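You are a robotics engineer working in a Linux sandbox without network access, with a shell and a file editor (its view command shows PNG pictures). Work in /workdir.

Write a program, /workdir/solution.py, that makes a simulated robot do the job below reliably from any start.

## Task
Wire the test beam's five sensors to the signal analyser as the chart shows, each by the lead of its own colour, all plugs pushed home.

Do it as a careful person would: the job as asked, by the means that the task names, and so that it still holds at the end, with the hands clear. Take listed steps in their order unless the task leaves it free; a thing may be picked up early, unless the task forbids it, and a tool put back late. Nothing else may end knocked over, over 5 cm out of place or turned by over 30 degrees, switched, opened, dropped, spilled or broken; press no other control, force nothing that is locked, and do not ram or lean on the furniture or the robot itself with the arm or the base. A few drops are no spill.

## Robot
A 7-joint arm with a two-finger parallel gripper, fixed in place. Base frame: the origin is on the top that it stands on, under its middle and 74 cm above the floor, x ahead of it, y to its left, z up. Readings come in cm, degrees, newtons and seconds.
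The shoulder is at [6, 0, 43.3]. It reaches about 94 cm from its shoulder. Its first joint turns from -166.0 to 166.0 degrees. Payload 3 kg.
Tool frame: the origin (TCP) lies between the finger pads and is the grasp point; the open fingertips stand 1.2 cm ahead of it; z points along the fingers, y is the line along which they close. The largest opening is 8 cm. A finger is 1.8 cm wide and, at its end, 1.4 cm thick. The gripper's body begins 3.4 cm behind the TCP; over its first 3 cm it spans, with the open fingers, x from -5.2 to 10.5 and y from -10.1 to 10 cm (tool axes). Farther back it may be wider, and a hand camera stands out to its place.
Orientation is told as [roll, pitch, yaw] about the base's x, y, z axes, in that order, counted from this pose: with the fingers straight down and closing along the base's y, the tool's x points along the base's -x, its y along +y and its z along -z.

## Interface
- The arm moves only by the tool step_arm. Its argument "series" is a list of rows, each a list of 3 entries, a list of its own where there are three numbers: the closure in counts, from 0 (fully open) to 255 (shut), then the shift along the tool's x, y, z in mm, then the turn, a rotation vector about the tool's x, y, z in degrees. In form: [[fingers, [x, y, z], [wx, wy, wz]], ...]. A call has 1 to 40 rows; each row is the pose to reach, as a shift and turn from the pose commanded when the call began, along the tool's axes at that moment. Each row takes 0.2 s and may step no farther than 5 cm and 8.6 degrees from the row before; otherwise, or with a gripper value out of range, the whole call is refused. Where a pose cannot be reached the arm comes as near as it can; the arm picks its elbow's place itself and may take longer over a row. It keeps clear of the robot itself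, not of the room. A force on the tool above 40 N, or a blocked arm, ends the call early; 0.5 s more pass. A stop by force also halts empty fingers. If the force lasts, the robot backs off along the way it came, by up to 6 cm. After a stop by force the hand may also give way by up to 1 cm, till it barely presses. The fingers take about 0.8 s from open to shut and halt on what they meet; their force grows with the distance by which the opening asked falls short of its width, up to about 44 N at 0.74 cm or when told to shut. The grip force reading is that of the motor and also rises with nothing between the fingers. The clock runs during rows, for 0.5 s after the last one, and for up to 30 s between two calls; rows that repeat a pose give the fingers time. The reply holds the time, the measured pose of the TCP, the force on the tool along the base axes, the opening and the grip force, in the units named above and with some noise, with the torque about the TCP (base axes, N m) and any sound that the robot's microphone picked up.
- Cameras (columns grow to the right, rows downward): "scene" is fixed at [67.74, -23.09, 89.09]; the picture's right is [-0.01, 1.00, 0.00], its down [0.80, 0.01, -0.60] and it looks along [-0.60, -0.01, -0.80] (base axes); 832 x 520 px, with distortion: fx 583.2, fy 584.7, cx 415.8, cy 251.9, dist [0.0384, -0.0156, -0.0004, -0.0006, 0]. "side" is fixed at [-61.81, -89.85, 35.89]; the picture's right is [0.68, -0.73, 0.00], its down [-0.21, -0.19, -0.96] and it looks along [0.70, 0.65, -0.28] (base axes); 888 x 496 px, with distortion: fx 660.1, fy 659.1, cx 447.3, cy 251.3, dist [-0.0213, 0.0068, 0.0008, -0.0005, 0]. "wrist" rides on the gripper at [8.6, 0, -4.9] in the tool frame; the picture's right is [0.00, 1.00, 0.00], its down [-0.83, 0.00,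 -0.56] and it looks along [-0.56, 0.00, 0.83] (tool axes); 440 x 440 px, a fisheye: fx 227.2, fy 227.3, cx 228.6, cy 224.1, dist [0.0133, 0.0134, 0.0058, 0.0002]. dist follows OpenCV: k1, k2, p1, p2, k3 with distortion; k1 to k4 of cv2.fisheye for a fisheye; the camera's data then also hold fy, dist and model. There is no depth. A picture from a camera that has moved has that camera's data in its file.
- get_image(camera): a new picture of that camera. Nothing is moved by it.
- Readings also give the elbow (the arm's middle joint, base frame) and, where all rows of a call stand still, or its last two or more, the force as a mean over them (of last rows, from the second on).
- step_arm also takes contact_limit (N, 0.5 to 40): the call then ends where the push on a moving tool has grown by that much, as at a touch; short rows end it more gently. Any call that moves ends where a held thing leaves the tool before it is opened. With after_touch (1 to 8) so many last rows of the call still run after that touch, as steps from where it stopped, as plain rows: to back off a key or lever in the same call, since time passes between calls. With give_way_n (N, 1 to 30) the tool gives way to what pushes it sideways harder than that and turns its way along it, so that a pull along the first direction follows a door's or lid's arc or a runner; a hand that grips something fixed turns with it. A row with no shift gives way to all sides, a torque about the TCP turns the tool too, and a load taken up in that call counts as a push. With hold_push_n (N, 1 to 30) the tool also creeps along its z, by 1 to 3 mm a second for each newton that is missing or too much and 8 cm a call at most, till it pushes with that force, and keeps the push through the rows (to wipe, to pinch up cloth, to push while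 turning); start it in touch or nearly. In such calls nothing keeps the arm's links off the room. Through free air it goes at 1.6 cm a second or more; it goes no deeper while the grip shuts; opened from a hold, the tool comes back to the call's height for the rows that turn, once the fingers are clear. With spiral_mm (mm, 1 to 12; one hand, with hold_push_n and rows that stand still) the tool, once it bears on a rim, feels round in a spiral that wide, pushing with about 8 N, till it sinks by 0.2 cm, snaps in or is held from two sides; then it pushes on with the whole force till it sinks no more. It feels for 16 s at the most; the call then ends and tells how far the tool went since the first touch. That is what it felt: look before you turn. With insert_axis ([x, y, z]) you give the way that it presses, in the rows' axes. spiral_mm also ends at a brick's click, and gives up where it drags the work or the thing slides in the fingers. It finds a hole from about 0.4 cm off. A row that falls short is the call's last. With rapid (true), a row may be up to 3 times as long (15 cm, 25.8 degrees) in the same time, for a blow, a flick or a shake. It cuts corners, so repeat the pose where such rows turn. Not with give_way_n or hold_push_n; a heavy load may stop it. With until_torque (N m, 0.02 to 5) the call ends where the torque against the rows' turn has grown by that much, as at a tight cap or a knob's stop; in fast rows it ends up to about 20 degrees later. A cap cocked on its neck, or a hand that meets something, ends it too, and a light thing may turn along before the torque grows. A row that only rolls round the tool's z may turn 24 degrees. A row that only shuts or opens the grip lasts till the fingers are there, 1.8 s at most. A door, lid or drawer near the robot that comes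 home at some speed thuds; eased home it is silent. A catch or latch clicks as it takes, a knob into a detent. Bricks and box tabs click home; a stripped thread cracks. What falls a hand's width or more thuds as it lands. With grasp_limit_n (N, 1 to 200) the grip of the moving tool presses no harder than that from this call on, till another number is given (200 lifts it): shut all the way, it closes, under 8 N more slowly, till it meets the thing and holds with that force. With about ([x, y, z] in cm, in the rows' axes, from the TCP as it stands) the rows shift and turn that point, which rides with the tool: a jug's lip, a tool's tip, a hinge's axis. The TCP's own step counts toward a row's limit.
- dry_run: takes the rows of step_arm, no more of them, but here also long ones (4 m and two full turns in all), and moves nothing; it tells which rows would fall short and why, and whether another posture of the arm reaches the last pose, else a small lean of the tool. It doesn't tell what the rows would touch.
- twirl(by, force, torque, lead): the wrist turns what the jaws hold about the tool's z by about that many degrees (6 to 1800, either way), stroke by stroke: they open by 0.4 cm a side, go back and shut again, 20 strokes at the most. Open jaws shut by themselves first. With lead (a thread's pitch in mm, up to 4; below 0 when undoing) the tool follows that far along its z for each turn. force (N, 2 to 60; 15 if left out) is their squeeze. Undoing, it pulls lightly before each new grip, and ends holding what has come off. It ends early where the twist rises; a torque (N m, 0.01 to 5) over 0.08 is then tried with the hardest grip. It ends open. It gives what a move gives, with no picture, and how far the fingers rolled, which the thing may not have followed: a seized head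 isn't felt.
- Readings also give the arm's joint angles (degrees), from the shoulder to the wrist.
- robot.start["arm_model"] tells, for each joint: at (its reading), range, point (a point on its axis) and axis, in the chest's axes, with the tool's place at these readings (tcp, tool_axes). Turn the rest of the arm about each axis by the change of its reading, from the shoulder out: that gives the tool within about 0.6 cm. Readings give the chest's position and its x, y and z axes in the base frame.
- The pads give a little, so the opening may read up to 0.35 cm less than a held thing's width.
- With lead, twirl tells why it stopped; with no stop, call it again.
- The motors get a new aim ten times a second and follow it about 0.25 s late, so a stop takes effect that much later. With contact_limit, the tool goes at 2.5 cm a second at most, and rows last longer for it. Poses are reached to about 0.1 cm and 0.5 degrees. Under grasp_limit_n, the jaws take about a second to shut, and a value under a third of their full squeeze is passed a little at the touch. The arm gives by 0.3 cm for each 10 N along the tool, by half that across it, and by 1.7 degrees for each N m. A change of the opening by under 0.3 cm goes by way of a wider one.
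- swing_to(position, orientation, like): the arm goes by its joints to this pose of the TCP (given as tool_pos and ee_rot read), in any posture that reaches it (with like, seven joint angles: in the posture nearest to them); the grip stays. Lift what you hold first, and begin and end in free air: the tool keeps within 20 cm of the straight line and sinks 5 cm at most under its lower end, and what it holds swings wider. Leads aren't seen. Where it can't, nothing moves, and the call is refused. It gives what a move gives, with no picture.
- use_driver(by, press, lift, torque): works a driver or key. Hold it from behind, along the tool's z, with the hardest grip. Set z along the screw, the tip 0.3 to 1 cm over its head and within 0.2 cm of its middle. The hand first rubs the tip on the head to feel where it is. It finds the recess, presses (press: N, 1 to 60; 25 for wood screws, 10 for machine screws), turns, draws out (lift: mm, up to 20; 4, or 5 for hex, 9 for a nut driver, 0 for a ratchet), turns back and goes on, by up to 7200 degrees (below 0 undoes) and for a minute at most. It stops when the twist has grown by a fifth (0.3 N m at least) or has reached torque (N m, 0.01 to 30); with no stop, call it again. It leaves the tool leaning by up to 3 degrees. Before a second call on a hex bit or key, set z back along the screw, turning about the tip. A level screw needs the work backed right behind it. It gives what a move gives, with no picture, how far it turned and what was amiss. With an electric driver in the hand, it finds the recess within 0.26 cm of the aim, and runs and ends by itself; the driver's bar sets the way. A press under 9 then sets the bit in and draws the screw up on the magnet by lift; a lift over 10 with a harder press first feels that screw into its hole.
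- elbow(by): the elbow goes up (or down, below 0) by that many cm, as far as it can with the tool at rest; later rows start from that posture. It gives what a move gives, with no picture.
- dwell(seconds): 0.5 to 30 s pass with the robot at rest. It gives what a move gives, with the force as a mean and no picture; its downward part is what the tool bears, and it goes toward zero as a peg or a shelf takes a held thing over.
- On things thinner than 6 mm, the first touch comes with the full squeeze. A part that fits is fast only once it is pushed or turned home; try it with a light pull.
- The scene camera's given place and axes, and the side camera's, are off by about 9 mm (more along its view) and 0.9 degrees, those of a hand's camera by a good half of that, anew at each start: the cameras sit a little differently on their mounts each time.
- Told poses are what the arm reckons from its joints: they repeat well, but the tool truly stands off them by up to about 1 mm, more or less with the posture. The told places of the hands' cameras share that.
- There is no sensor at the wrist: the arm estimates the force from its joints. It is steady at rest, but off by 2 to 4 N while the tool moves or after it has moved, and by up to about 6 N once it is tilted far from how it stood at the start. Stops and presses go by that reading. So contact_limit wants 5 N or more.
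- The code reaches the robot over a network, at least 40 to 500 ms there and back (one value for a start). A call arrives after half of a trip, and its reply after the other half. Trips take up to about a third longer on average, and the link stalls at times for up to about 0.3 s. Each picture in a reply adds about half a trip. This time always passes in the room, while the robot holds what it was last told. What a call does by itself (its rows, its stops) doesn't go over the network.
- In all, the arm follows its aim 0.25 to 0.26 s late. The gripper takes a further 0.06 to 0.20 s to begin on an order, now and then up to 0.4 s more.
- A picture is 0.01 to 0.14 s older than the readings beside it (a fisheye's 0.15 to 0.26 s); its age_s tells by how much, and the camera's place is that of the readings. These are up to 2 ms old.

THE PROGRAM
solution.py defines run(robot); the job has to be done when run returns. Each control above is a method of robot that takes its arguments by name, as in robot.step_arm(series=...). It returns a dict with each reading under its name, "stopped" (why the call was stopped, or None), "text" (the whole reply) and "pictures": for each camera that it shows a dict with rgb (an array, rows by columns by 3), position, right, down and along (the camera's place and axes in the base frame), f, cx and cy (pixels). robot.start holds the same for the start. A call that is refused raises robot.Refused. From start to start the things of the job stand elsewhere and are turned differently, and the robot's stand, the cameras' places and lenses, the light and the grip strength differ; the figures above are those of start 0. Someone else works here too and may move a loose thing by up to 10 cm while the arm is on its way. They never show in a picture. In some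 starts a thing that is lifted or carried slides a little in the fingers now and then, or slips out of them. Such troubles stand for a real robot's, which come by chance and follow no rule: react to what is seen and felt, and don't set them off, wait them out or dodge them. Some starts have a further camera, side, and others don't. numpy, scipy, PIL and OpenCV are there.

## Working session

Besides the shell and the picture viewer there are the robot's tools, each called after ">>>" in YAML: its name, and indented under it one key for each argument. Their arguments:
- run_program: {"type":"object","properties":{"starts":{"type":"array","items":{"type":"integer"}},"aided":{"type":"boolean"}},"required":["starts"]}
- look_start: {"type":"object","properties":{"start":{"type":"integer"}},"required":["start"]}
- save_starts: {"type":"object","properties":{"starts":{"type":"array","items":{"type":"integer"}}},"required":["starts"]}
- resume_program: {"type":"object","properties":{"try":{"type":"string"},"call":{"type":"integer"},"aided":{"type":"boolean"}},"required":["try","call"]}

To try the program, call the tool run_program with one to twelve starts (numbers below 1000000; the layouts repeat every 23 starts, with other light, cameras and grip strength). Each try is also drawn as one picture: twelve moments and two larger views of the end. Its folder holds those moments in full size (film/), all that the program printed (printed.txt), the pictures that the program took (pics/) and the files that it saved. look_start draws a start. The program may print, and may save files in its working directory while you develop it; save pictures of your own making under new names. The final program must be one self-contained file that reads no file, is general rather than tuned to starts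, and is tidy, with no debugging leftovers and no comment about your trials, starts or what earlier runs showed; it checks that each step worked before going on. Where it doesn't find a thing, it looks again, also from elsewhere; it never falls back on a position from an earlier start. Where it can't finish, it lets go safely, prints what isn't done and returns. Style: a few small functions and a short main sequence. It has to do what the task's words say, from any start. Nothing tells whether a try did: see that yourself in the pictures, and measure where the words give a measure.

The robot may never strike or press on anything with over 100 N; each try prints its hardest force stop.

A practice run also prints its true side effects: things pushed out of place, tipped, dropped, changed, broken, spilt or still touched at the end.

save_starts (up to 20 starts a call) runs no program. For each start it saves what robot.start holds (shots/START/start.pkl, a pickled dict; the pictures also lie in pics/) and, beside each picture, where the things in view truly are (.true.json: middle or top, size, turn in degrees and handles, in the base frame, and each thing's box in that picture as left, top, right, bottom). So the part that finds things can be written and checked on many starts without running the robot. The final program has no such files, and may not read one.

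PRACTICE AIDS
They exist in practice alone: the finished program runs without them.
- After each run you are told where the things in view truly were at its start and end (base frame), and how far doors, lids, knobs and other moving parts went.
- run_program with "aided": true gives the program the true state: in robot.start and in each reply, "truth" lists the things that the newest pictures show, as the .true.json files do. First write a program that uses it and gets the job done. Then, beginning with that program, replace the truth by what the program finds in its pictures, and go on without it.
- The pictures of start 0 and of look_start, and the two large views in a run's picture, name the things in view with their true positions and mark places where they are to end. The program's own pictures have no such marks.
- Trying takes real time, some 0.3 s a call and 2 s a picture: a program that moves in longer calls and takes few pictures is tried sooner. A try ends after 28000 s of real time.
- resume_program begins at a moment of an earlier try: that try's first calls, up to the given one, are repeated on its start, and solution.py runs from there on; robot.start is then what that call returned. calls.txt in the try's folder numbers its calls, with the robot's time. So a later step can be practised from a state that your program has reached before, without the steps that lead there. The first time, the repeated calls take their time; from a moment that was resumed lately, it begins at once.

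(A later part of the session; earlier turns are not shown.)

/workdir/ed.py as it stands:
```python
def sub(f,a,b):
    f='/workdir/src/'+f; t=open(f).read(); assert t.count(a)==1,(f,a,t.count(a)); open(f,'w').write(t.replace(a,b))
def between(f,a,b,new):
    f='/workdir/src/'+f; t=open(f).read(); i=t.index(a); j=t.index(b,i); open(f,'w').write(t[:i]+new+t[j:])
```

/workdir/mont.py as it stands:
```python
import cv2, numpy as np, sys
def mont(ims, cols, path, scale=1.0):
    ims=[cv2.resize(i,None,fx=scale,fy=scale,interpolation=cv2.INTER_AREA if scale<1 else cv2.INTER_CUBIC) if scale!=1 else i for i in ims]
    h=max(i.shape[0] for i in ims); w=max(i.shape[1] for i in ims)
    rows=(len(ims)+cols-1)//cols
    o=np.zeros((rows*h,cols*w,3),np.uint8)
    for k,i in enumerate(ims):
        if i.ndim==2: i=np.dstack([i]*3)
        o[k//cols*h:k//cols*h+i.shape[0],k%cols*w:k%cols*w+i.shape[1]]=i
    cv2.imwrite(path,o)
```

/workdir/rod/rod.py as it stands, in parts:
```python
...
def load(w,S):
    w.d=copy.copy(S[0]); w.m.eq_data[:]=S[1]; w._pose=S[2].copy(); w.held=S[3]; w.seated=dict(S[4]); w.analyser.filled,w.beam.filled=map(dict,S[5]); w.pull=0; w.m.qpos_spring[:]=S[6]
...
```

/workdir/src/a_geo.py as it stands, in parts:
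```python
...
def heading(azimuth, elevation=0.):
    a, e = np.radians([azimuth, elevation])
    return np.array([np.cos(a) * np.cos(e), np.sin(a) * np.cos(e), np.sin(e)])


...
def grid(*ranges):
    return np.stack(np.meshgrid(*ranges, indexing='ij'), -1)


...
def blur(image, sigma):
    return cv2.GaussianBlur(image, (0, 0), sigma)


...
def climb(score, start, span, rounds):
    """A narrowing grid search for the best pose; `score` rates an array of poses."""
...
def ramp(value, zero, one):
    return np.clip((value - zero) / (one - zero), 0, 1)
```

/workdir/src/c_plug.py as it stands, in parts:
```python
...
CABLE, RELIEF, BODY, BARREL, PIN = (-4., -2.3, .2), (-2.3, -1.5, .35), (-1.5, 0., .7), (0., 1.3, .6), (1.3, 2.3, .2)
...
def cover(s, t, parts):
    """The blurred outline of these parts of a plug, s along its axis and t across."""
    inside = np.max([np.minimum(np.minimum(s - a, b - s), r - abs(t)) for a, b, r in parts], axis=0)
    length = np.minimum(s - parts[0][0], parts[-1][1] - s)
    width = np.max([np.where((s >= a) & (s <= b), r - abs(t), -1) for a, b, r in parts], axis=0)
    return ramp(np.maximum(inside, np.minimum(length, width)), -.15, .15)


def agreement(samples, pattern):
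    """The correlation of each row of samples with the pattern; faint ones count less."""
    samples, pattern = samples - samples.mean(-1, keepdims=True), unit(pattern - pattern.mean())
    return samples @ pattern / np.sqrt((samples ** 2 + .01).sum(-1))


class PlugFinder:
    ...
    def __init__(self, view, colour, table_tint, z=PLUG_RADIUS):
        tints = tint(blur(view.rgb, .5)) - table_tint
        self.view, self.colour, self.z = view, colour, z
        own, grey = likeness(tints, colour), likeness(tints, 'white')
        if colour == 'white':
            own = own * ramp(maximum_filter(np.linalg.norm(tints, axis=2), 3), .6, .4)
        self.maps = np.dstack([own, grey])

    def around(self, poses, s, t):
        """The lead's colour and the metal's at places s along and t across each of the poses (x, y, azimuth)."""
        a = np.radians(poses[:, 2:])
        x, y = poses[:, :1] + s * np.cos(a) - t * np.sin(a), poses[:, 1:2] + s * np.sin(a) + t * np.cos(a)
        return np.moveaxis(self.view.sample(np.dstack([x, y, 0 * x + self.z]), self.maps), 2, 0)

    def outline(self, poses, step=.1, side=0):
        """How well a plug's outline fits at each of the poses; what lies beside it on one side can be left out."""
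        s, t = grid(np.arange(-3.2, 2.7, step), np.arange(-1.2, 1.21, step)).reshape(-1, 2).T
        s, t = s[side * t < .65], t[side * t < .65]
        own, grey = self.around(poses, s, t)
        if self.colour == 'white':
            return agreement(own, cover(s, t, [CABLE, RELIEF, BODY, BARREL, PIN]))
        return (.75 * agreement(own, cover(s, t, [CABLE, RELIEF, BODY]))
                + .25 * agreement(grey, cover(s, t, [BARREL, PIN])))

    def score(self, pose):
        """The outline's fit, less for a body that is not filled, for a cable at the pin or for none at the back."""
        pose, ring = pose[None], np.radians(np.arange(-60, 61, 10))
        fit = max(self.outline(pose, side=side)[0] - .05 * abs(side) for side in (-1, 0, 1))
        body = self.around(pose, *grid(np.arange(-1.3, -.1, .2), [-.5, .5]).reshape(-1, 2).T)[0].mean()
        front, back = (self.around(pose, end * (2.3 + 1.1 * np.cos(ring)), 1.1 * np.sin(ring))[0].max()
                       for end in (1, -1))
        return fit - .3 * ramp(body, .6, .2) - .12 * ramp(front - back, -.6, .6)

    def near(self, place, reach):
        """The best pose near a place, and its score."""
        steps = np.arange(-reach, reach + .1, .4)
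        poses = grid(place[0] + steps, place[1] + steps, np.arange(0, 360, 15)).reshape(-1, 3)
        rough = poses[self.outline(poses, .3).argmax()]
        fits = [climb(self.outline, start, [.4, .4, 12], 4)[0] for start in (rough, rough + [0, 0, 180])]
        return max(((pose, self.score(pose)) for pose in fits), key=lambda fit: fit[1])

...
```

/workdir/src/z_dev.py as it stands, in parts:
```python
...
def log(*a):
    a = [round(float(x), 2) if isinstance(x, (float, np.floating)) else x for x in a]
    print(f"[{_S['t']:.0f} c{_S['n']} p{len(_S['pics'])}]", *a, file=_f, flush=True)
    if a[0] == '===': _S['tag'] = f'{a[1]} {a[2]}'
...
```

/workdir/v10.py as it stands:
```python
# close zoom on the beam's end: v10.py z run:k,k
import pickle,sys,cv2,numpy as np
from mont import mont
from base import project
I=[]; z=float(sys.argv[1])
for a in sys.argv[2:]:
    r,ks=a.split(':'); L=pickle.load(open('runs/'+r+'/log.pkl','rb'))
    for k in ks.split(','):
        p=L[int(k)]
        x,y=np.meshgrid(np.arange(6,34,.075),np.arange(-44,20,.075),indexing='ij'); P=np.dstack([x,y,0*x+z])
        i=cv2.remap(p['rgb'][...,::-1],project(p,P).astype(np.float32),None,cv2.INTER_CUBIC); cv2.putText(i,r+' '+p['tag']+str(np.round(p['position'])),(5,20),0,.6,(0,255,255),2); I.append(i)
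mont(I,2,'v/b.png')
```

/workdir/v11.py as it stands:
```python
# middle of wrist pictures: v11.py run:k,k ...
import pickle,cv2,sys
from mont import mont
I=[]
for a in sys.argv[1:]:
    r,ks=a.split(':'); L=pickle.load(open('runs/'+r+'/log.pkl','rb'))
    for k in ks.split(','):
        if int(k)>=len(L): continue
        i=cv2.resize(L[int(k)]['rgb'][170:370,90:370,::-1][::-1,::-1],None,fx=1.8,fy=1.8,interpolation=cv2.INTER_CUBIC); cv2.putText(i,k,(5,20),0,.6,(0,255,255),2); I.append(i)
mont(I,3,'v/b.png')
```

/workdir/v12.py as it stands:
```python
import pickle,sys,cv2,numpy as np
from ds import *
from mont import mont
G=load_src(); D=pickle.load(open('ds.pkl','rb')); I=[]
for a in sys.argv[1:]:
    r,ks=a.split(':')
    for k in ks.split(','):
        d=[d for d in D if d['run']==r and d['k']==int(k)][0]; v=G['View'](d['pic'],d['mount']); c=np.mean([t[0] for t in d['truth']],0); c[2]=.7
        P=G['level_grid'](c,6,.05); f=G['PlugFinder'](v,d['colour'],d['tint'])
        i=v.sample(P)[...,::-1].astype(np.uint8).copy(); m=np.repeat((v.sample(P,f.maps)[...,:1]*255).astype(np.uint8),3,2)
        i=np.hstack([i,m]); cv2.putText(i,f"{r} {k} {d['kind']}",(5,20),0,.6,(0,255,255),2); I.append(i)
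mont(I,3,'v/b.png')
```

View /workdir/v/b.png

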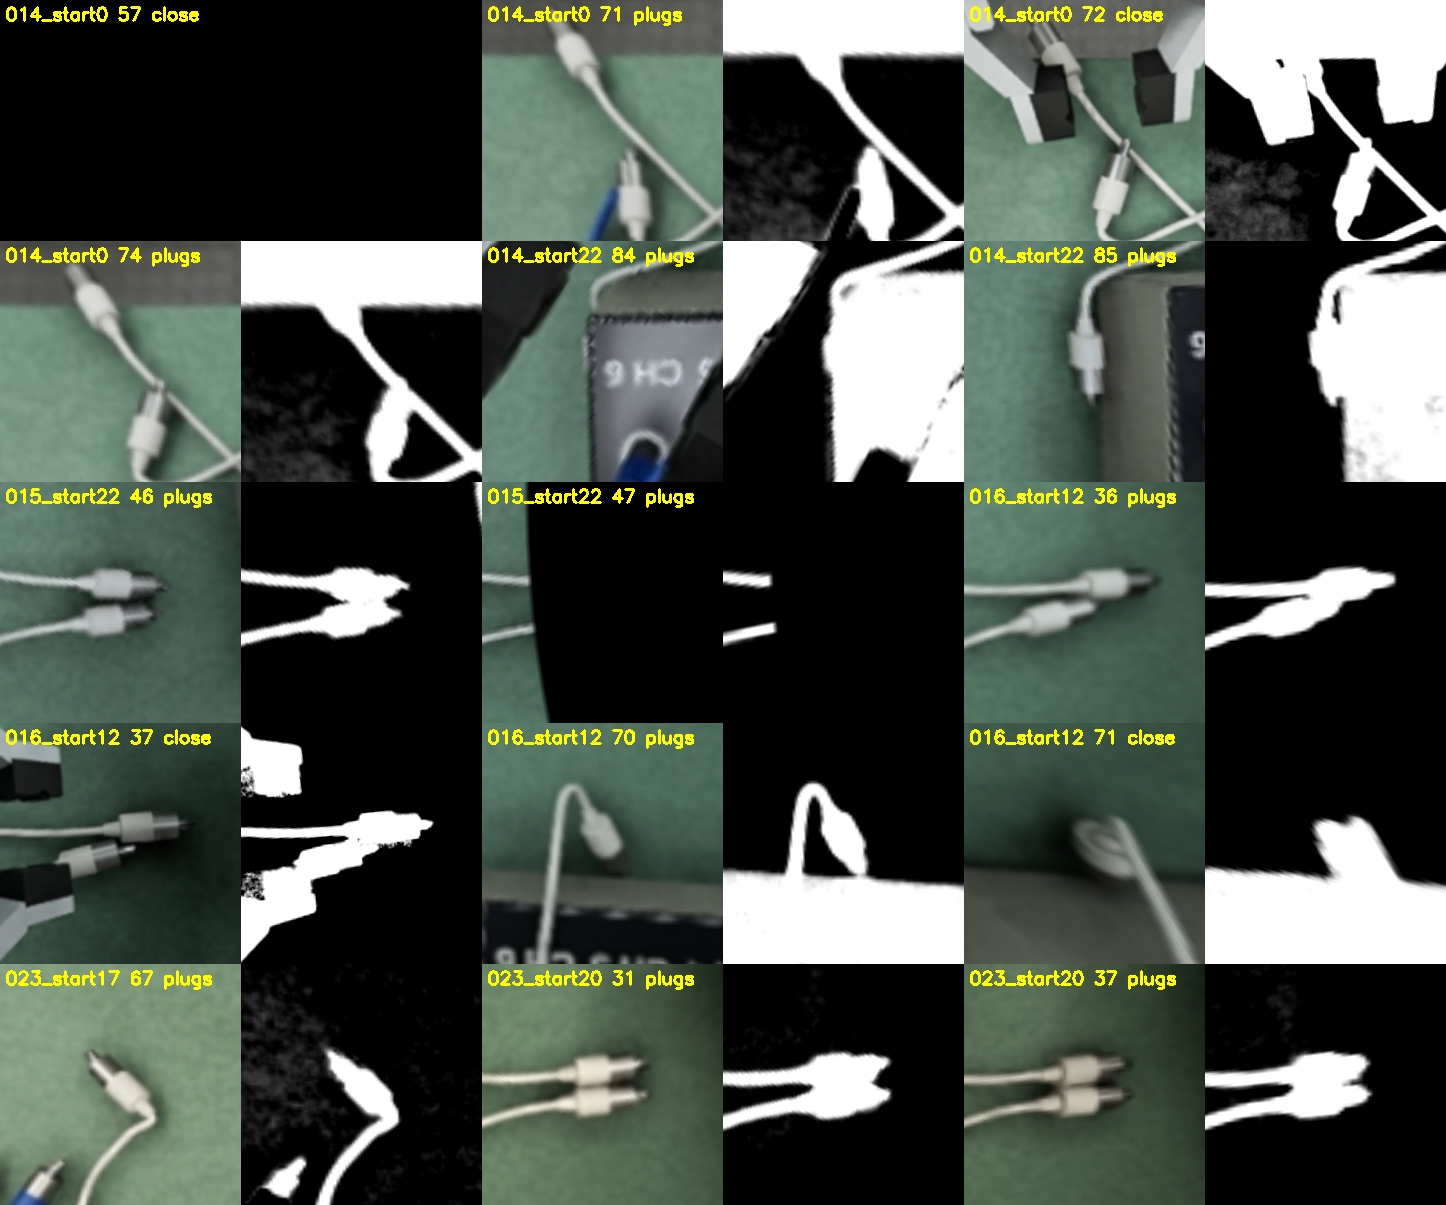

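```bash
cd /workdir; python - <<'E'
from ed import *
sub('c_plug.py','''            own = own * ramp(maximum_filter(np.linalg.norm(tints, axis=2), 3), .6, .4)
''','''            red = np.ascontiguousarray(view.rgb[..., 0])
            brighter = np.log((blur(red, .5) + 6) / (cv2.medianBlur(red.astype(np.uint8), 61) + 6.))
            own = own * ramp(brighter, .15, .45).astype(np.float32)
''')
sub('c_plug.py','''        if self.colour == 'white':
            return agreement(own, cover(s, t, [CABLE, RELIEF, BODY, BARREL, PIN]))
        return (.75 * agreement(own, cover(s, t, [CABLE, RELIEF, BODY]))
                + .25 * agreement(grey, cover(s, t, [BARREL, PIN])))
''','''        plastic, metal = [CABLE, RELIEF, BODY], [BARREL, PIN]
        if self.colour == 'white':
            return (agreement(own, cover(s, t, plastic) + .4 * cover(s, t, metal))
                    + agreement(grey, cover(s, t, plastic + metal))) / 2
        return .75 * agreement(own, cover(s, t, plastic)) + .25 * agreement(grey, cover(s, t, metal))
''')
E
python v12.py 014_start0:71,72,74 014_start22:85 015_start22:46 016_start12:36,37,70 023_start17:34,35,67 023_start20:30,31,40 023_start7:38;  python ev.py white 014 1 | cut -c1-150 | head -70
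```

```text
160 81.1081280708313
white true [0.0, 0.0, 0.59, 0.79, 0.88] false [0.62, 0.65, 0.84]
('014_start0', 57, 'close', 'white') [  2.3 -49.3   0.9] None 0.0 9
('014_start0', 71, 'plugs', 'white') [-11.7 -57.6   0.7] [-11.4 -57.4 212.2] 0.61 0.38
('014_start0', 71, 'plugs', 'white') [ -4.3 -54.5   0.7] [ -3.1 -54.4   7.5] 0.66 1.21
('014_start0', 72, 'close', 'white') [ -5.3 -54.7   0.7] [ -5.7 -54.6 164.2] 0.72 0.37
('014_start0', 74, 'plugs', 'white') [ -5.3 -54.7   0.7] [ -5.7 -54.7 168. ] 0.72 0.4
   FALSE ('014_start0', 75, 'close', 'white') [ -3.8 -55.4  -3.8] 0.67
('014_start22', 75, 'plugs', 'white') [ 27.3 -41.8   1.3] None 0.0 9
('014_start22', 83, 'plugs', 'white') [ 21.9 -37.9   0.8] None 0.0 9
('014_start22', 105, 'plugs', 'white') [ 44.5 -34.2   0.7] None 0.0 9
('014_start22', 110, 'plugs', 'white') [ 30.3 -47.6   0.7] None 0.0 9
('015_start22', 47, 'plugs', 'white') [  5.5 -16.8   0.7] None 0.0 9
('015_start22', 47, 'plugs', 'white') [  7.2 -17.2   0.7] None 0.0 9
('016_start12', 36, 'plugs', 'white') [  5.7 -21.9   0.7] [  5.9 -23.1 284.2] 0.66 1.19
('016_start12', 37, 'close', 'white') [  5.7 -21.9   0.7] [  6.  -23.1 285. ] 0.63 1.3
('016_start12', 70, 'plugs', 'white') [ 14.1 -30.5   1.1] [ 14.2 -30.2  27.8] 0.7 0.27
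('016_start12', 71, 'close', 'white') [ 14.1 -30.5   1.1] [ 14.3 -29.4 234. ] 0.6 1.12
('023_start17', 47, 'plugs', 'white') [  3.3 -56.1   0.7] [  3.3 -56.2   3. ] 0.72 0.15
('023_start17', 58, 'plugs', 'white') [  3.8 -56.9   0.7] [  3.8 -57.2 324. ] 0.73 0.3
('023_start17', 67, 'plugs', 'white') [  3.7 -51.5   0.7] [  4.6 -50.7  45.8] 0.72 1.19
('023_start17', 68, 'close', 'white') [  3.7 -51.5   0.7] [  4.6 -50.7  45. ] 0.79 1.2
   FALSE ('023_start18', 30, 'plugs', 'white') [ 26.1 -50.5 146.2] 0.67
('023_start20', 30, 'plugs', 'white') [  3.4 -18.9   0.7] None 0.0 9
   FALSE ('023_start20', 31, 'plugs', 'white') [ 14.9 -42.9 120. ] 0.66
('023_start20', 32, 'close', 'white') [  4.9 -18.9   0.7] [  3.5 -18.5  96. ] 0.79 1.47
('023_start20', 40, 'close', 'white') [  3.4 -18.9   0.7] None 0.0 9
   FALSE ('023_start20', 40, 'close', 'white') [  5.  -18.8  96. ] 0.84
```

View /workdir/v/b.png

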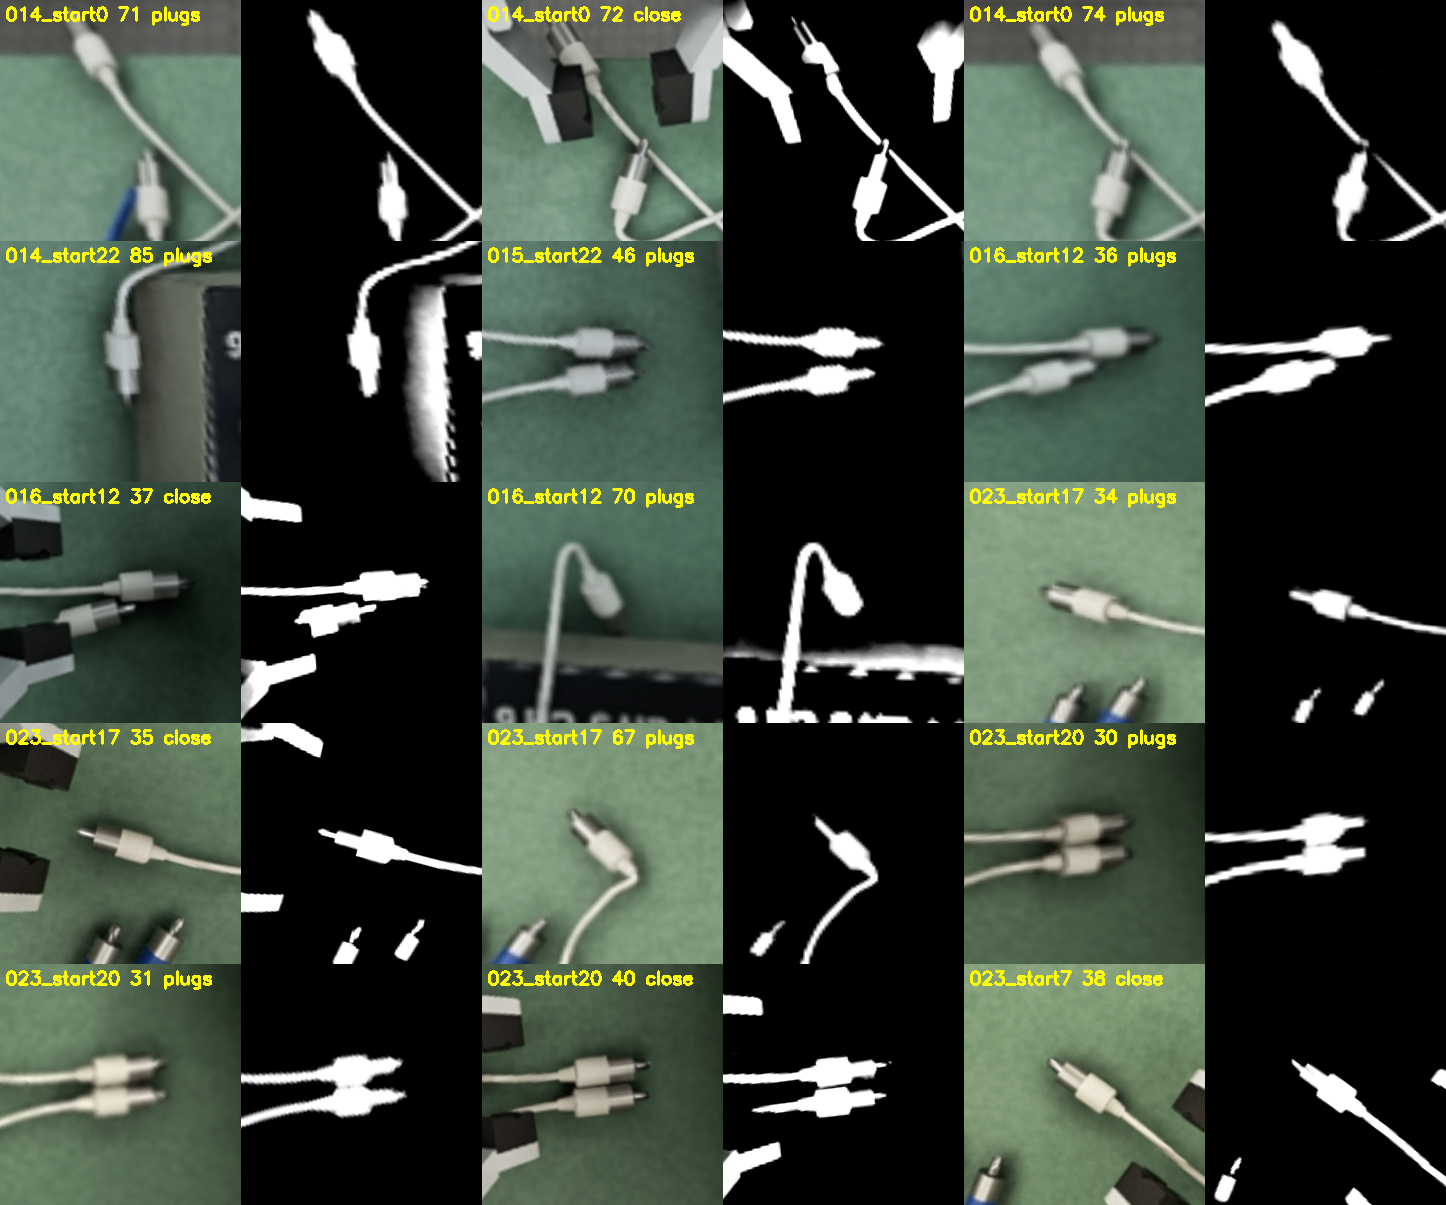

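```bash
cd /workdir; python - <<'E'
from ed import *
between('c_plug.py','    def score(self, pose):','    def near(self','''    def runs_on(self, pose, end):
        """Whether a cable goes on from the plug's front (end 1) or its back (end -1), from 0 to 1."""
        ring = np.radians(np.arange(-110, 111, 5))
        return min(self.around(pose, end * (2.3 + reach * np.cos(ring)), reach * np.sin(ring))[0].max()
                   for reach in (.9, 1.3, 1.7))

    def score(self, pose):
        """The outline's fit; less for a body that is not filled, for a cable at the pin or for none at the back."""
        pose = pose[None]
        fit = max(self.outline(pose, side=side)[0] - .05 * abs(side) for side in (-1, 0, 1))
        body = self.around(pose, *grid(np.arange(-1.3, -.1, .2), [-.45, .45]).reshape(-1, 2).T)[0].mean()
        backwards = ramp(self.runs_on(pose, 1), .1, .4) + ramp(self.runs_on(pose, -1), .3, .05)
        return fit - .3 * ramp(body, .6, .2) - .1 * backwards

''')
sub('c_plug.py','''        fits = [climb(self.outline, start, [.4, .4, 12], 4)[0] for start in (rough, rough + [0, 0, 180])]
''','''        turned = rough + np.r_[-heading(rough[2])[:2], 180]
        fits = [climb(self.outline, start, [.4, .4, 12], 4)[0] for start in (rough, turned)]
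''')
E
python ev.py white 014 1 | cut -c1-150 | head -50; python ev.py red,green,yellow,blue 014 2 | cut -c1-150 | head -50
```

```text
160 81.36243915557861
white true [0.0, 0.0, 0.59, 0.79, 0.88] false [0.62, 0.65, 0.84]
('014_start0', 57, 'close', 'white') [  2.3 -49.3   0.9] None 0.0 9
('014_start0', 71, 'plugs', 'white') [-11.7 -57.6   0.7] [-11.8 -57.7 210.8] 0.66 0.14
('014_start0', 71, 'plugs', 'white') [ -4.3 -54.5   0.7] [ -3.1 -54.4   7.5] 0.7 1.21
('014_start0', 72, 'close', 'white') [ -5.3 -54.7   0.7] [ -4.1 -55.1 342.8] 0.71 1.27
('014_start0', 74, 'plugs', 'white') [ -5.3 -54.7   0.7] [ -5.7 -54.7 168. ] 0.62 0.4
   FALSE ('014_start0', 75, 'close', 'white') [ -3.8 -55.4  -3.8] 0.67
('014_start22', 75, 'plugs', 'white') [ 27.3 -41.8   1.3] None 0.0 9
('014_start22', 79, 'plugs', 'white') [ 22.6 -49.2   0.7] [ 22.6 -49.3   0. ] 0.7 0.15
('014_start22', 83, 'plugs', 'white') [ 21.9 -37.9   0.8] None 0.0 9
('014_start22', 105, 'plugs', 'white') [ 44.5 -34.2   0.7] None 0.0 9
('014_start22', 110, 'plugs', 'white') [ 30.3 -47.6   0.7] None 0.0 9
('015_start22', 47, 'plugs', 'white') [  5.5 -16.8   0.7] None 0.0 9
('015_start22', 47, 'plugs', 'white') [  7.2 -17.2   0.7] None 0.0 9
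('016_start12', 36, 'plugs', 'white') [  5.7 -21.9   0.7] [  5.7 -22.  462.8] 0.65 0.09
('016_start12', 37, 'close', 'white') [  5.7 -21.9   0.7] [  6.  -23.1 285. ] 0.63 1.3
   FALSE ('016_start12', 61, 'plugs', 'white') [-10.8 -80.7 188.2] 0.66
('016_start12', 70, 'plugs', 'white') [ 14.1 -30.5   1.1] [ 14.2 -30.2  27.8] 0.66 0.27
('016_start12', 71, 'close', 'white') [ 14.1 -30.5   1.1] [ 14.3 -29.4 234. ] 0.6 1.12
   FALSE ('023_start18', 30, 'plugs', 'white') [ 26.1 -50.5 146.2] 0.67
('023_start20', 30, 'plugs', 'white') [  3.4 -18.9   0.7] None 0.0 9
   FALSE ('023_start20', 31, 'plugs', 'white') [ 14.9 -42.9 120. ] 0.66
('023_start20', 32, 'close', 'white') [  4.9 -18.9   0.7] [  3.5 -18.5  96. ] 0.79 1.47
('023_start20', 40, 'close', 'white') [  3.4 -18.9   0.7] None 0.0 9
   FALSE ('023_start20', 40, 'close', 'white') [  5.  -18.8  96. ] 0.84
153 69.9014880657196
red true [0.0, 0.0, 0.7, 0.78, 0.8] false [0.0, 0.0, 0.0]
green true [0.0, 0.69, 0.77, 0.81, 0.84] false [0.35, 0.35, 0.35]
yellow true [0.0, 0.0, 0.0, 0.82, 0.84] false [0.62, 0.68, 0.7]
blue true [0.0, 0.0, 0.77, 0.9, 0.91] false [0.65, 0.69, 0.71]
('014_start0', 11, 'plugs', 'yellow') [-14.3 -28.5  -6.6] None 0.0 9
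('014_start0', 83, 'close', 'green') [  6.5 -39.    0.7] None 0.0 9
('014_start0', 88, 'close', 'green') [  3.4 -34.1   0.7] [  4.  -33.9 210.8] 0.64 0.62
('014_start12', 23, 'plugs', 'blue') [-14.3 -39.   -8. ] None 0.0 9
   FALSE ('014_start12', 23, 'plugs', 'blue') [-12.9 -69.7 319.5] 0.71
   FALSE ('014_start12', 28, 'plugs', 'blue') [-14.3 -75.2 317.2] 0.68
('014_start12', 34, 'plugs', 'red') [ -8.4 -18.9   0.7] [ -8.8 -18.3 108. ] 0.78 0.69
('014_start12', 34, 'plugs', 'red') [ -5.  -18.9   0.7] [ -5.3 -18.3 101.2] 0.78 0.65
('014_start12', 62, 'plugs', 'green') [ -1.8 -18.5   0.7] [ -2.  -17.9  96.8] 0.8 0.66
('014_start2', 66, 'plugs', 'green') [ -1.6 -19.2   0.7] None 0.0 9
('014_start2', 66, 'plugs', 'green') [  0.9 -18.9   0.7] None 0.0 9
   FALSE ('014_start22', 11, 'plugs', 'yellow') [  5.5 -18.2 171.8] 0.7
('015_start12', 11, 'plugs', 'green') [  2.7 -48.9   1.3] [  2.5 -49.5 260.2] 0.81 0.68
('015_start2', 25, 'plugs', 'red') [  3.3 -50.9   1.2] [  3.  -51.7 249.8] 0.83 0.9
('016_start12', 16, 'plugs', 'red') [ -5.  -18.9   0.7] [ -5.2 -18.3  95.2] 0.77 0.66
('016_start12', 82, 'plugs', 'blue') [ -1.2 -56.4   0.7] None 0.0 9
   FALSE ('016_start12', 82, 'plugs', 'blue') [-14.6 -75.4 322.5] 0.67
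('016_start2', 11, 'plugs', 'green') [  3.4 -48.9   1.2] [  3.1 -49.6 250.5] 0.88 0.75
('016_start2', 35, 'plugs', 'red') [ 34.8 -17.4   1.1] None 0.0 9
('016_start2', 59, 'close', 'green') [ 10.6 -42.4   0.9] [ 10.5 -42.4  67.5] 0.73 0.08
('016_start2', 68, 'plugs', 'red') [26.5  4.6  2.4] None 0.0 9
('016_start2', 77, 'plugs', 'yellow') [-14.2 -25.   -6.8] None 0.0 9
('016_start22', 27, 'plugs', 'red') [  3.9 -38.1   0.7] [  3.8 -38.2 248.2] 0.67 0.14
('016_start22', 40, 'close', 'red') [ -2.2 -26.1   0.7] [ -2.4 -26.7 255.8] 0.8 0.66
```

```bash
cd /workdir; python v11.py 023_start7:53,54,55,56; cp v/b.png v/c.png; python v10.py 6 023_start7:53,57,66,67; sed -n '303,332p' runs/023_start7/calls.txt | head -3; awk '$1>=300 && $1<=330' runs/023_start7/moves.txt | cut -c1-170; grep azimuth runs/023_start7/log.txt
```

```text
303 717.3 s get_image
304 719.2 s step_arm
305 724.1 s step_arm
300 elbow {'by': 15} 708.3 [29.36, -50.74, 17.88] [23.1, 18.6, 72.5] [-1.1, 0.7, -0.7] 1.25 [-72, 30, 14, 117, -49, 51, -91]  
301 step_arm  716.0 [21.96, -11.21, 17.38] [0.1, -45.2, 179.6] [0.1, 1.1, 0.6] 1.25 [-73, 7, 47, 163, -26, 58, -180]  
302 dwell {'seconds': 0.5} 717.1 [21.96, -11.21, 17.38] [0.1, -45.2, 179.6] [0.3, 0.9, 0.5] 1.25 [-73, 7, 47, 163, -26, 58, -180]  
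304 step_arm  719.2 [25.62, -13.12, 11.8] [-0.4, -44.9, -179.7] [-0.2, 2.3, 0.3] 1.29 [-68, 27, 38, 152, -42, 60, -168]  
305 step_arm {'contact_limit': 9} 724.1 [22.01, -13.17, 7.92] [0.2, -45.4, 179.7] [2.0, -0.3, -1.0] 1.29 [-66, 33, 30, 153, -51, 55, -163]  
306 step_arm {'contact_limit': 9} 726.3 [21.97, -13.13, 7.47] [1.3, -44.6, 178.9] [1.0, 0.0, 1.0] 1.29 [-65, 34, 29, 153, -53, 54, -161] stopped in row 8: the force on th
307 step_arm {'contact_limit': 20} 730.2 [23.35, -11.25, 9.91] [0.0, -45.2, 179.7] [0.5, -1.4, -0.6] 1.29 [-66, 30, 34, 155, -45, 56, -164]  
308 step_arm {'contact_limit': 17} 734.2 [23.49, -11.2, 8.16] [0.1, -45.3, 179.5] [1.2, 0.8, 3.7] 1.25 [-64, 34, 32, 153, -48, 55, -162] stopped in row 16: the force on t
309 dwell {'seconds': 0.5} 735.4 [23.48, -11.2, 8.17] [0.1, -45.0, 179.5] [1.9, -1.4, 4.5] 1.25 [-64, 33, 32, 153, -48, 55, -162]  
311 step_arm {'contact_limit': 25} 738.5 [23.44, -11.15, 10.62] [-0.2, -44.9, 179.7] [-0.9, 2.2, 0.4] 1.25 [-66, 28, 35, 156, -43, 56, -165]  
312 step_arm  740.1 [25.63, -13.17, 11.74] [0.0, -45.2, 179.6] [-0.2, -0.2, -0.6] 1.25 [-66, 27, 36, 152, -41, 59, -169]  
313 step_arm {'contact_limit': 9} 745.0 [21.66, -13.13, 7.99] [-0.2, -44.9, -180.0] [1.9, 0.9, -1.5] 1.25 [-65, 32, 28, 154, -51, 53, -164]  
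314 step_arm {'contact_limit': 9} 747.0 [22.02, -13.25, 7.44] [1.5, -44.6, 178.4] [1.1, 0.2, 0.2] 1.25 [-64, 33, 27, 153, -52, 53, -162] stopped in row 7: the force on th
315 step_arm {'contact_limit': 20} 750.8 [23.35, -11.2, 9.96] [0.1, -45.2, 179.2] [0.5, 1.1, -0.3] 1.25 [-64, 29, 33, 155, -44, 55, -164]  
316 step_arm {'contact_limit': 17} 754.8 [23.45, -11.22, 8.29] [-0.3, -45.2, -179.9] [-1.3, 2.2, 5.8] 1.25 [-62, 33, 30, 153, -47, 54, -163] stopped in row 17: the force 
317 dwell {'seconds': 0.5} 756.0 [23.45, -11.22, 8.29] [-0.2, -45.2, -179.9] [-1.2, 2.3, 5.7] 1.29 [-62, 33, 30, 153, -47, 54, -163]  
319 step_arm {'contact_limit': 25} 759.1 [23.42, -11.2, 10.57] [-0.2, -45.0, -180.0] [-1.8, 1.5, -1.4] 1.29 [-64, 27, 34, 156, -43, 55, -166]  
320 step_arm  760.7 [23.42, -11.17, 11.84] [-0.2, -45.0, -180.0] [-1.2, 1.1, -1.2] 1.29 [-65, 24, 36, 157, -40, 56, -168]  
321 step_arm {'contact_limit': 9} 762.8 [23.42, -11.16, 9.97] [-0.2, -45.0, 179.5] [0.2, -0.1, -0.7] 1.29 [-64, 29, 33, 155, -43, 55, -165]  
322 step_arm {'contact_limit': 17} 766.8 [23.47, -11.23, 8.27] [0.0, -45.5, 179.5] [-1.7, -0.1, 6.2] 1.25 [-62, 33, 30, 153, -46, 54, -163] stopped in row 17: the force o
323 dwell {'seconds': 0.5} 767.9 [23.43, -11.2, 8.27] [0.4, -44.9, 179.8] [-0.9, -1.5, 4.9] 1.25 [-62, 32, 30, 153, -47, 54, -162]  
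325 step_arm {'contact_limit': 25} 771.0 [23.38, -11.14, 10.64] [0.2, -44.8, 179.8] [-1.7, 0.8, 0.0] 1.25 [-64, 27, 34, 156, -42, 55, -166]  
326 step_arm  772.7 [25.93, -11.17, 11.83] [-0.3, -44.9, 179.8] [-1.5, 0.0, -0.4] 1.25 [-63, 26, 36, 153, -38, 58, -168]  
327 step_arm {'contact_limit': 9} 776.9 [23.46, -11.18, 8.81] [0.0, -45.3, 179.5] [-1.2, 0.3, -0.8] 1.25 [-61, 31, 30, 154, -45, 54, -164]  
328 step_arm {'contact_limit': 17} 779.8 [23.53, -11.19, 8.09] [0.2, -45.5, 179.4] [3.1, 0.3, 5.6] 1.29 [-60, 33, 29, 153, -46, 54, -163] stopped in row 11: the force on 
329 step_arm  781.6 [23.53, -11.19, 8.09] [0.1, -45.6, 179.4] [0.9, 1.7, 0.3] 2.57 [-60, 33, 29, 153, -46, 54, -163]  
330 step_arm  783.1 [26.13, -11.13, 12.46] [0.3, -44.9, 179.3] [-0.3, 0.1, 0.8] 2.57 [-63, 25, 37, 153, -36, 58, -169]  
[61 c31 p8] azimuth 0.0 0.5
[125 c55 p12] azimuth 0.0 0.5
[180 c78 p16] azimuth -10.0 0.38
[246 c103 p20] azimuth 0.0 0.5
[302 c127 p24] azimuth -10.0 0.4
[372 c155 p28] azimuth 0.0 0.5
[478 c202 p35] azimuth -10.0 0.39
[634 c270 p49] azimuth -10.0 0.39
[702 c298 p53] azimuth 0.0 0.46
[812 c344 p60] azimuth 0.0 0.5
[884 c372 p64] azimuth 0.0 0.5
```

View /workdir/v/c.png

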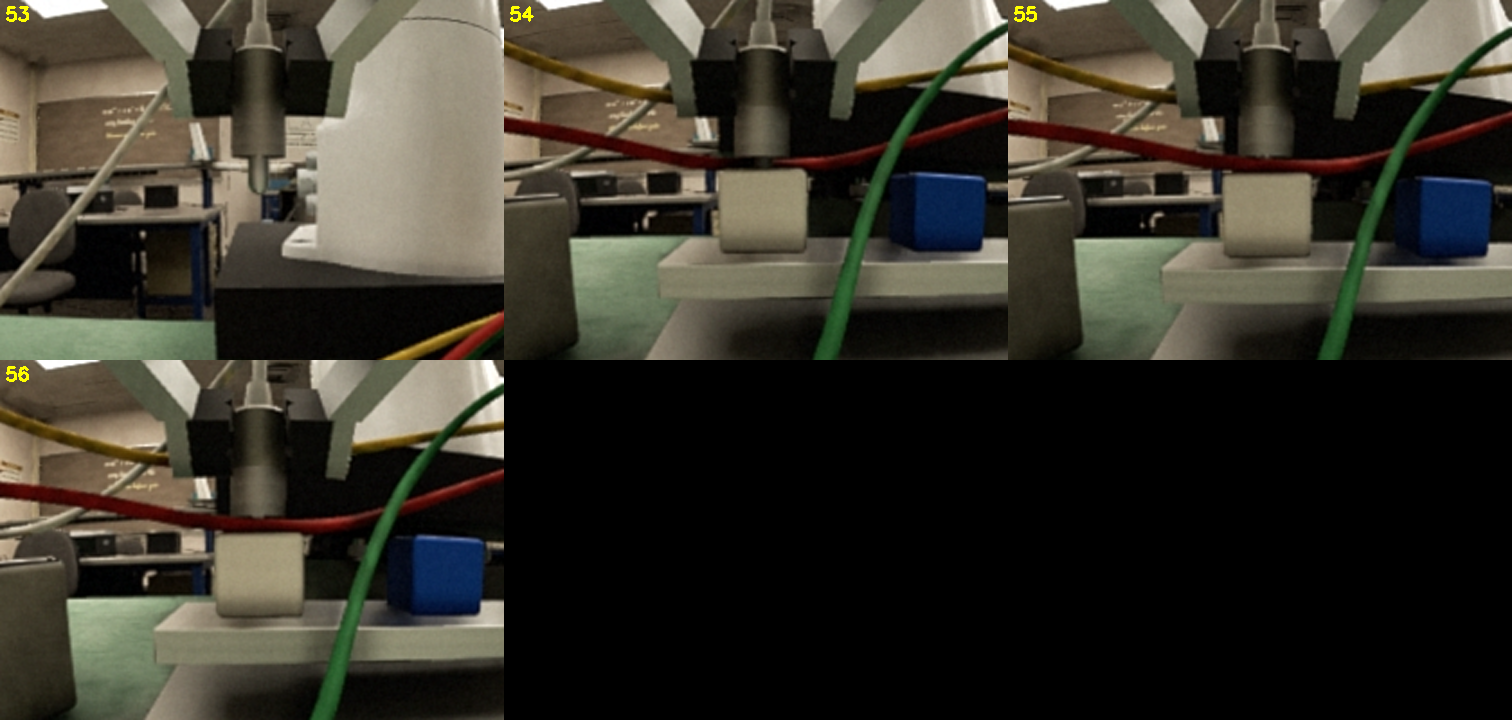

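View /workdir/v/b.png

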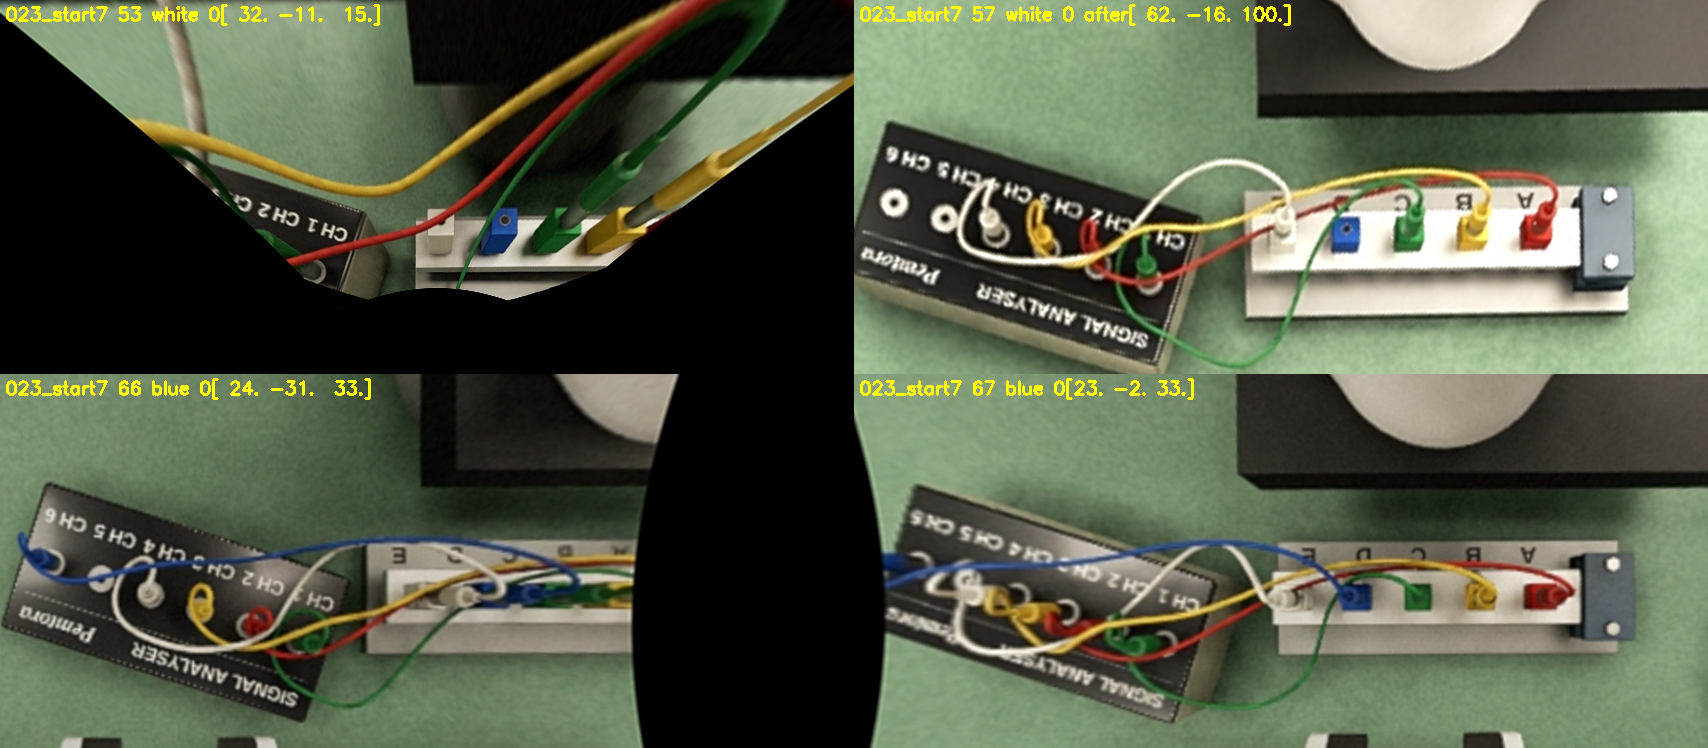

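```bash
cd /workdir; for d in runs/023_* runs/016_*; do echo $d; grep -E "pushed.*True|spiral.*True" -A2 $d/log.txt | grep -E "pushed|spiral|after" | python -c "
import sys,re,ast
o=[]
for l in sys.stdin:
    if 'after' not in l: z=re.findall(r'\[([^\]]*)\]',l)[1].split()[2]; f=l.split('] [')[-1].split(']')[0].split()[-1]
    else:
        T=ast.literal_eval(l[l.index('[(['):]); o.append(z+'/'+f+str([t[0][2] for t in T[1:] if t[0][2]>5]).replace(' ',''))
print(' '.join(o))"; done; python - <<'E'
import pickle
L=pickle.load(open('/workdir/runs/023_start7/log.pkl','rb'))
for k,p in enumerate(L):
    if p['cam']=='scene' and p.get('truth'): print(k,[(t['centre'],t.get('tilt')) for t in p['truth'] if t['name']=='green plug' and t['centre'][1]<-10 and t['centre'][2]>5],end=' ')
E
```

```text
runs/023_start17
-0.98/0.4[6.5] -1.28/2.1[6.5,6.9] -1.14/2.6[6.5] -1.28/-0.5[6.9,6.5] -1.14/1.0[6.5] -1.24/0.8[6.5,6.9] -1.04/2.5[6.5] -0.93/2.6[6.5]
runs/023_start18
-0.97/0.7[6.6] -1.3/2.2[6.6,7.0] -1.16/1.6[6.5] -1.31/0.6[6.5,6.9] -1.22/0.6[6.5] -1.3/2.5[6.5,6.9] -1.03/0.9[6.5] -1.24/1.4[6.5,7.0] -1.16/3.1[6.5] -1.31/0.8[6.5,7.0]
runs/023_start20
-1.17/1.7[6.5] -1.1/1.2[6.5,6.9] -1.25/0.2[6.5] -1.16/0.4[6.5,6.9] -1.1/1.4[6.5] -1.11/0.2[6.5,6.9] -1.04/1.7[6.5] -1./2.6[6.5,6.9] -1.07/1.7[6.5] -1.13/0.7[6.5,6.9]
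runs/023_start7
-1.11/-0.5[6.5] -1.04/0.7[6.5,6.9] -1.2/0.6[6.5] -1.1/0.5[6.5,6.9] -1./0.6[6.5] -1.11/-0.9[6.5,6.9] -1.01/-0.8[6.5] -0.9/-0.2[6.5] -0.69/5.6[6.5,7.2] -1.06/1.2[6.5] -1.02/0.3[6.5,6.9]
runs/016_start0
-1.15/0.9[6.5] -1.13/3.7[6.5,6.9] -1.19/0.8[6.6] -1.15/0.9[6.6,7.0] -1.24/1.5[6.5] -1.1/2.8[6.5,6.9] -0.99/-0.6[6.5] -0.83/0.8[6.5]
runs/016_start12
-1.1/1.7[6.5] -1.17/1.2[6.5,6.9] -1.21/0.9[6.5] -1.17/0.1[6.5,7.0] -1.22/1.2[6.5] -1.12/1.2[6.5,6.9] -1.23/0.3[6.5] -1.12/0.4[6.5]
runs/016_start2
-1.04/2.9[6.5] -1.28/p15[6.5,6.9] -1.33/p31[6.5] -1.25/3.3[6.9] -1.13/2.6[6.5]
runs/016_start22
-1.14/-0.8[6.5] -1.29/-1.4[6.5,6.9] -1.13/-0.8[6.5] -1.25/-0.7[6.5,6.9] -1.19/0.0[6.5] -1.15/-1.2[6.9,6.5] -1.26/-1.3[6.5] -1.24/-0.7[6.5,6.9]
9 [([26.0, -21.2, 6.5], 1)] 13 [([26.0, -21.2, 6.5], 1)] 17 [([26.0, -21.2, 6.5], 1)] 21 [([26.0, -21.2, 6.5], 1)] 25 [([26.0, -21.2, 6.5], 1)] 29 [([26.0, -21.2, 6.5], 1)] 32 [([26.0, -21.2, 6.5], 1)] 36 [([26.0, -21.2, 6.5], 1)] 39 [([26.0, -21.2, 6.5], 1)] 42 [([26.0, -21.2, 6.5], 1)] 45 [([26.0, -21.2, 6.5], 1)] 48 [([26.0, -21.2, 6.5], 1)] 50 [([26.0, -21.2, 6.5], 1)] 57 [([25.9, -21.3, 6.7], 3)] 61 [([25.9, -21.3, 6.7], 3)] 65 [([25.9, -21.3, 6.7], 2)] 68 [([25.9, -21.3, 6.7], 2)] 
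```

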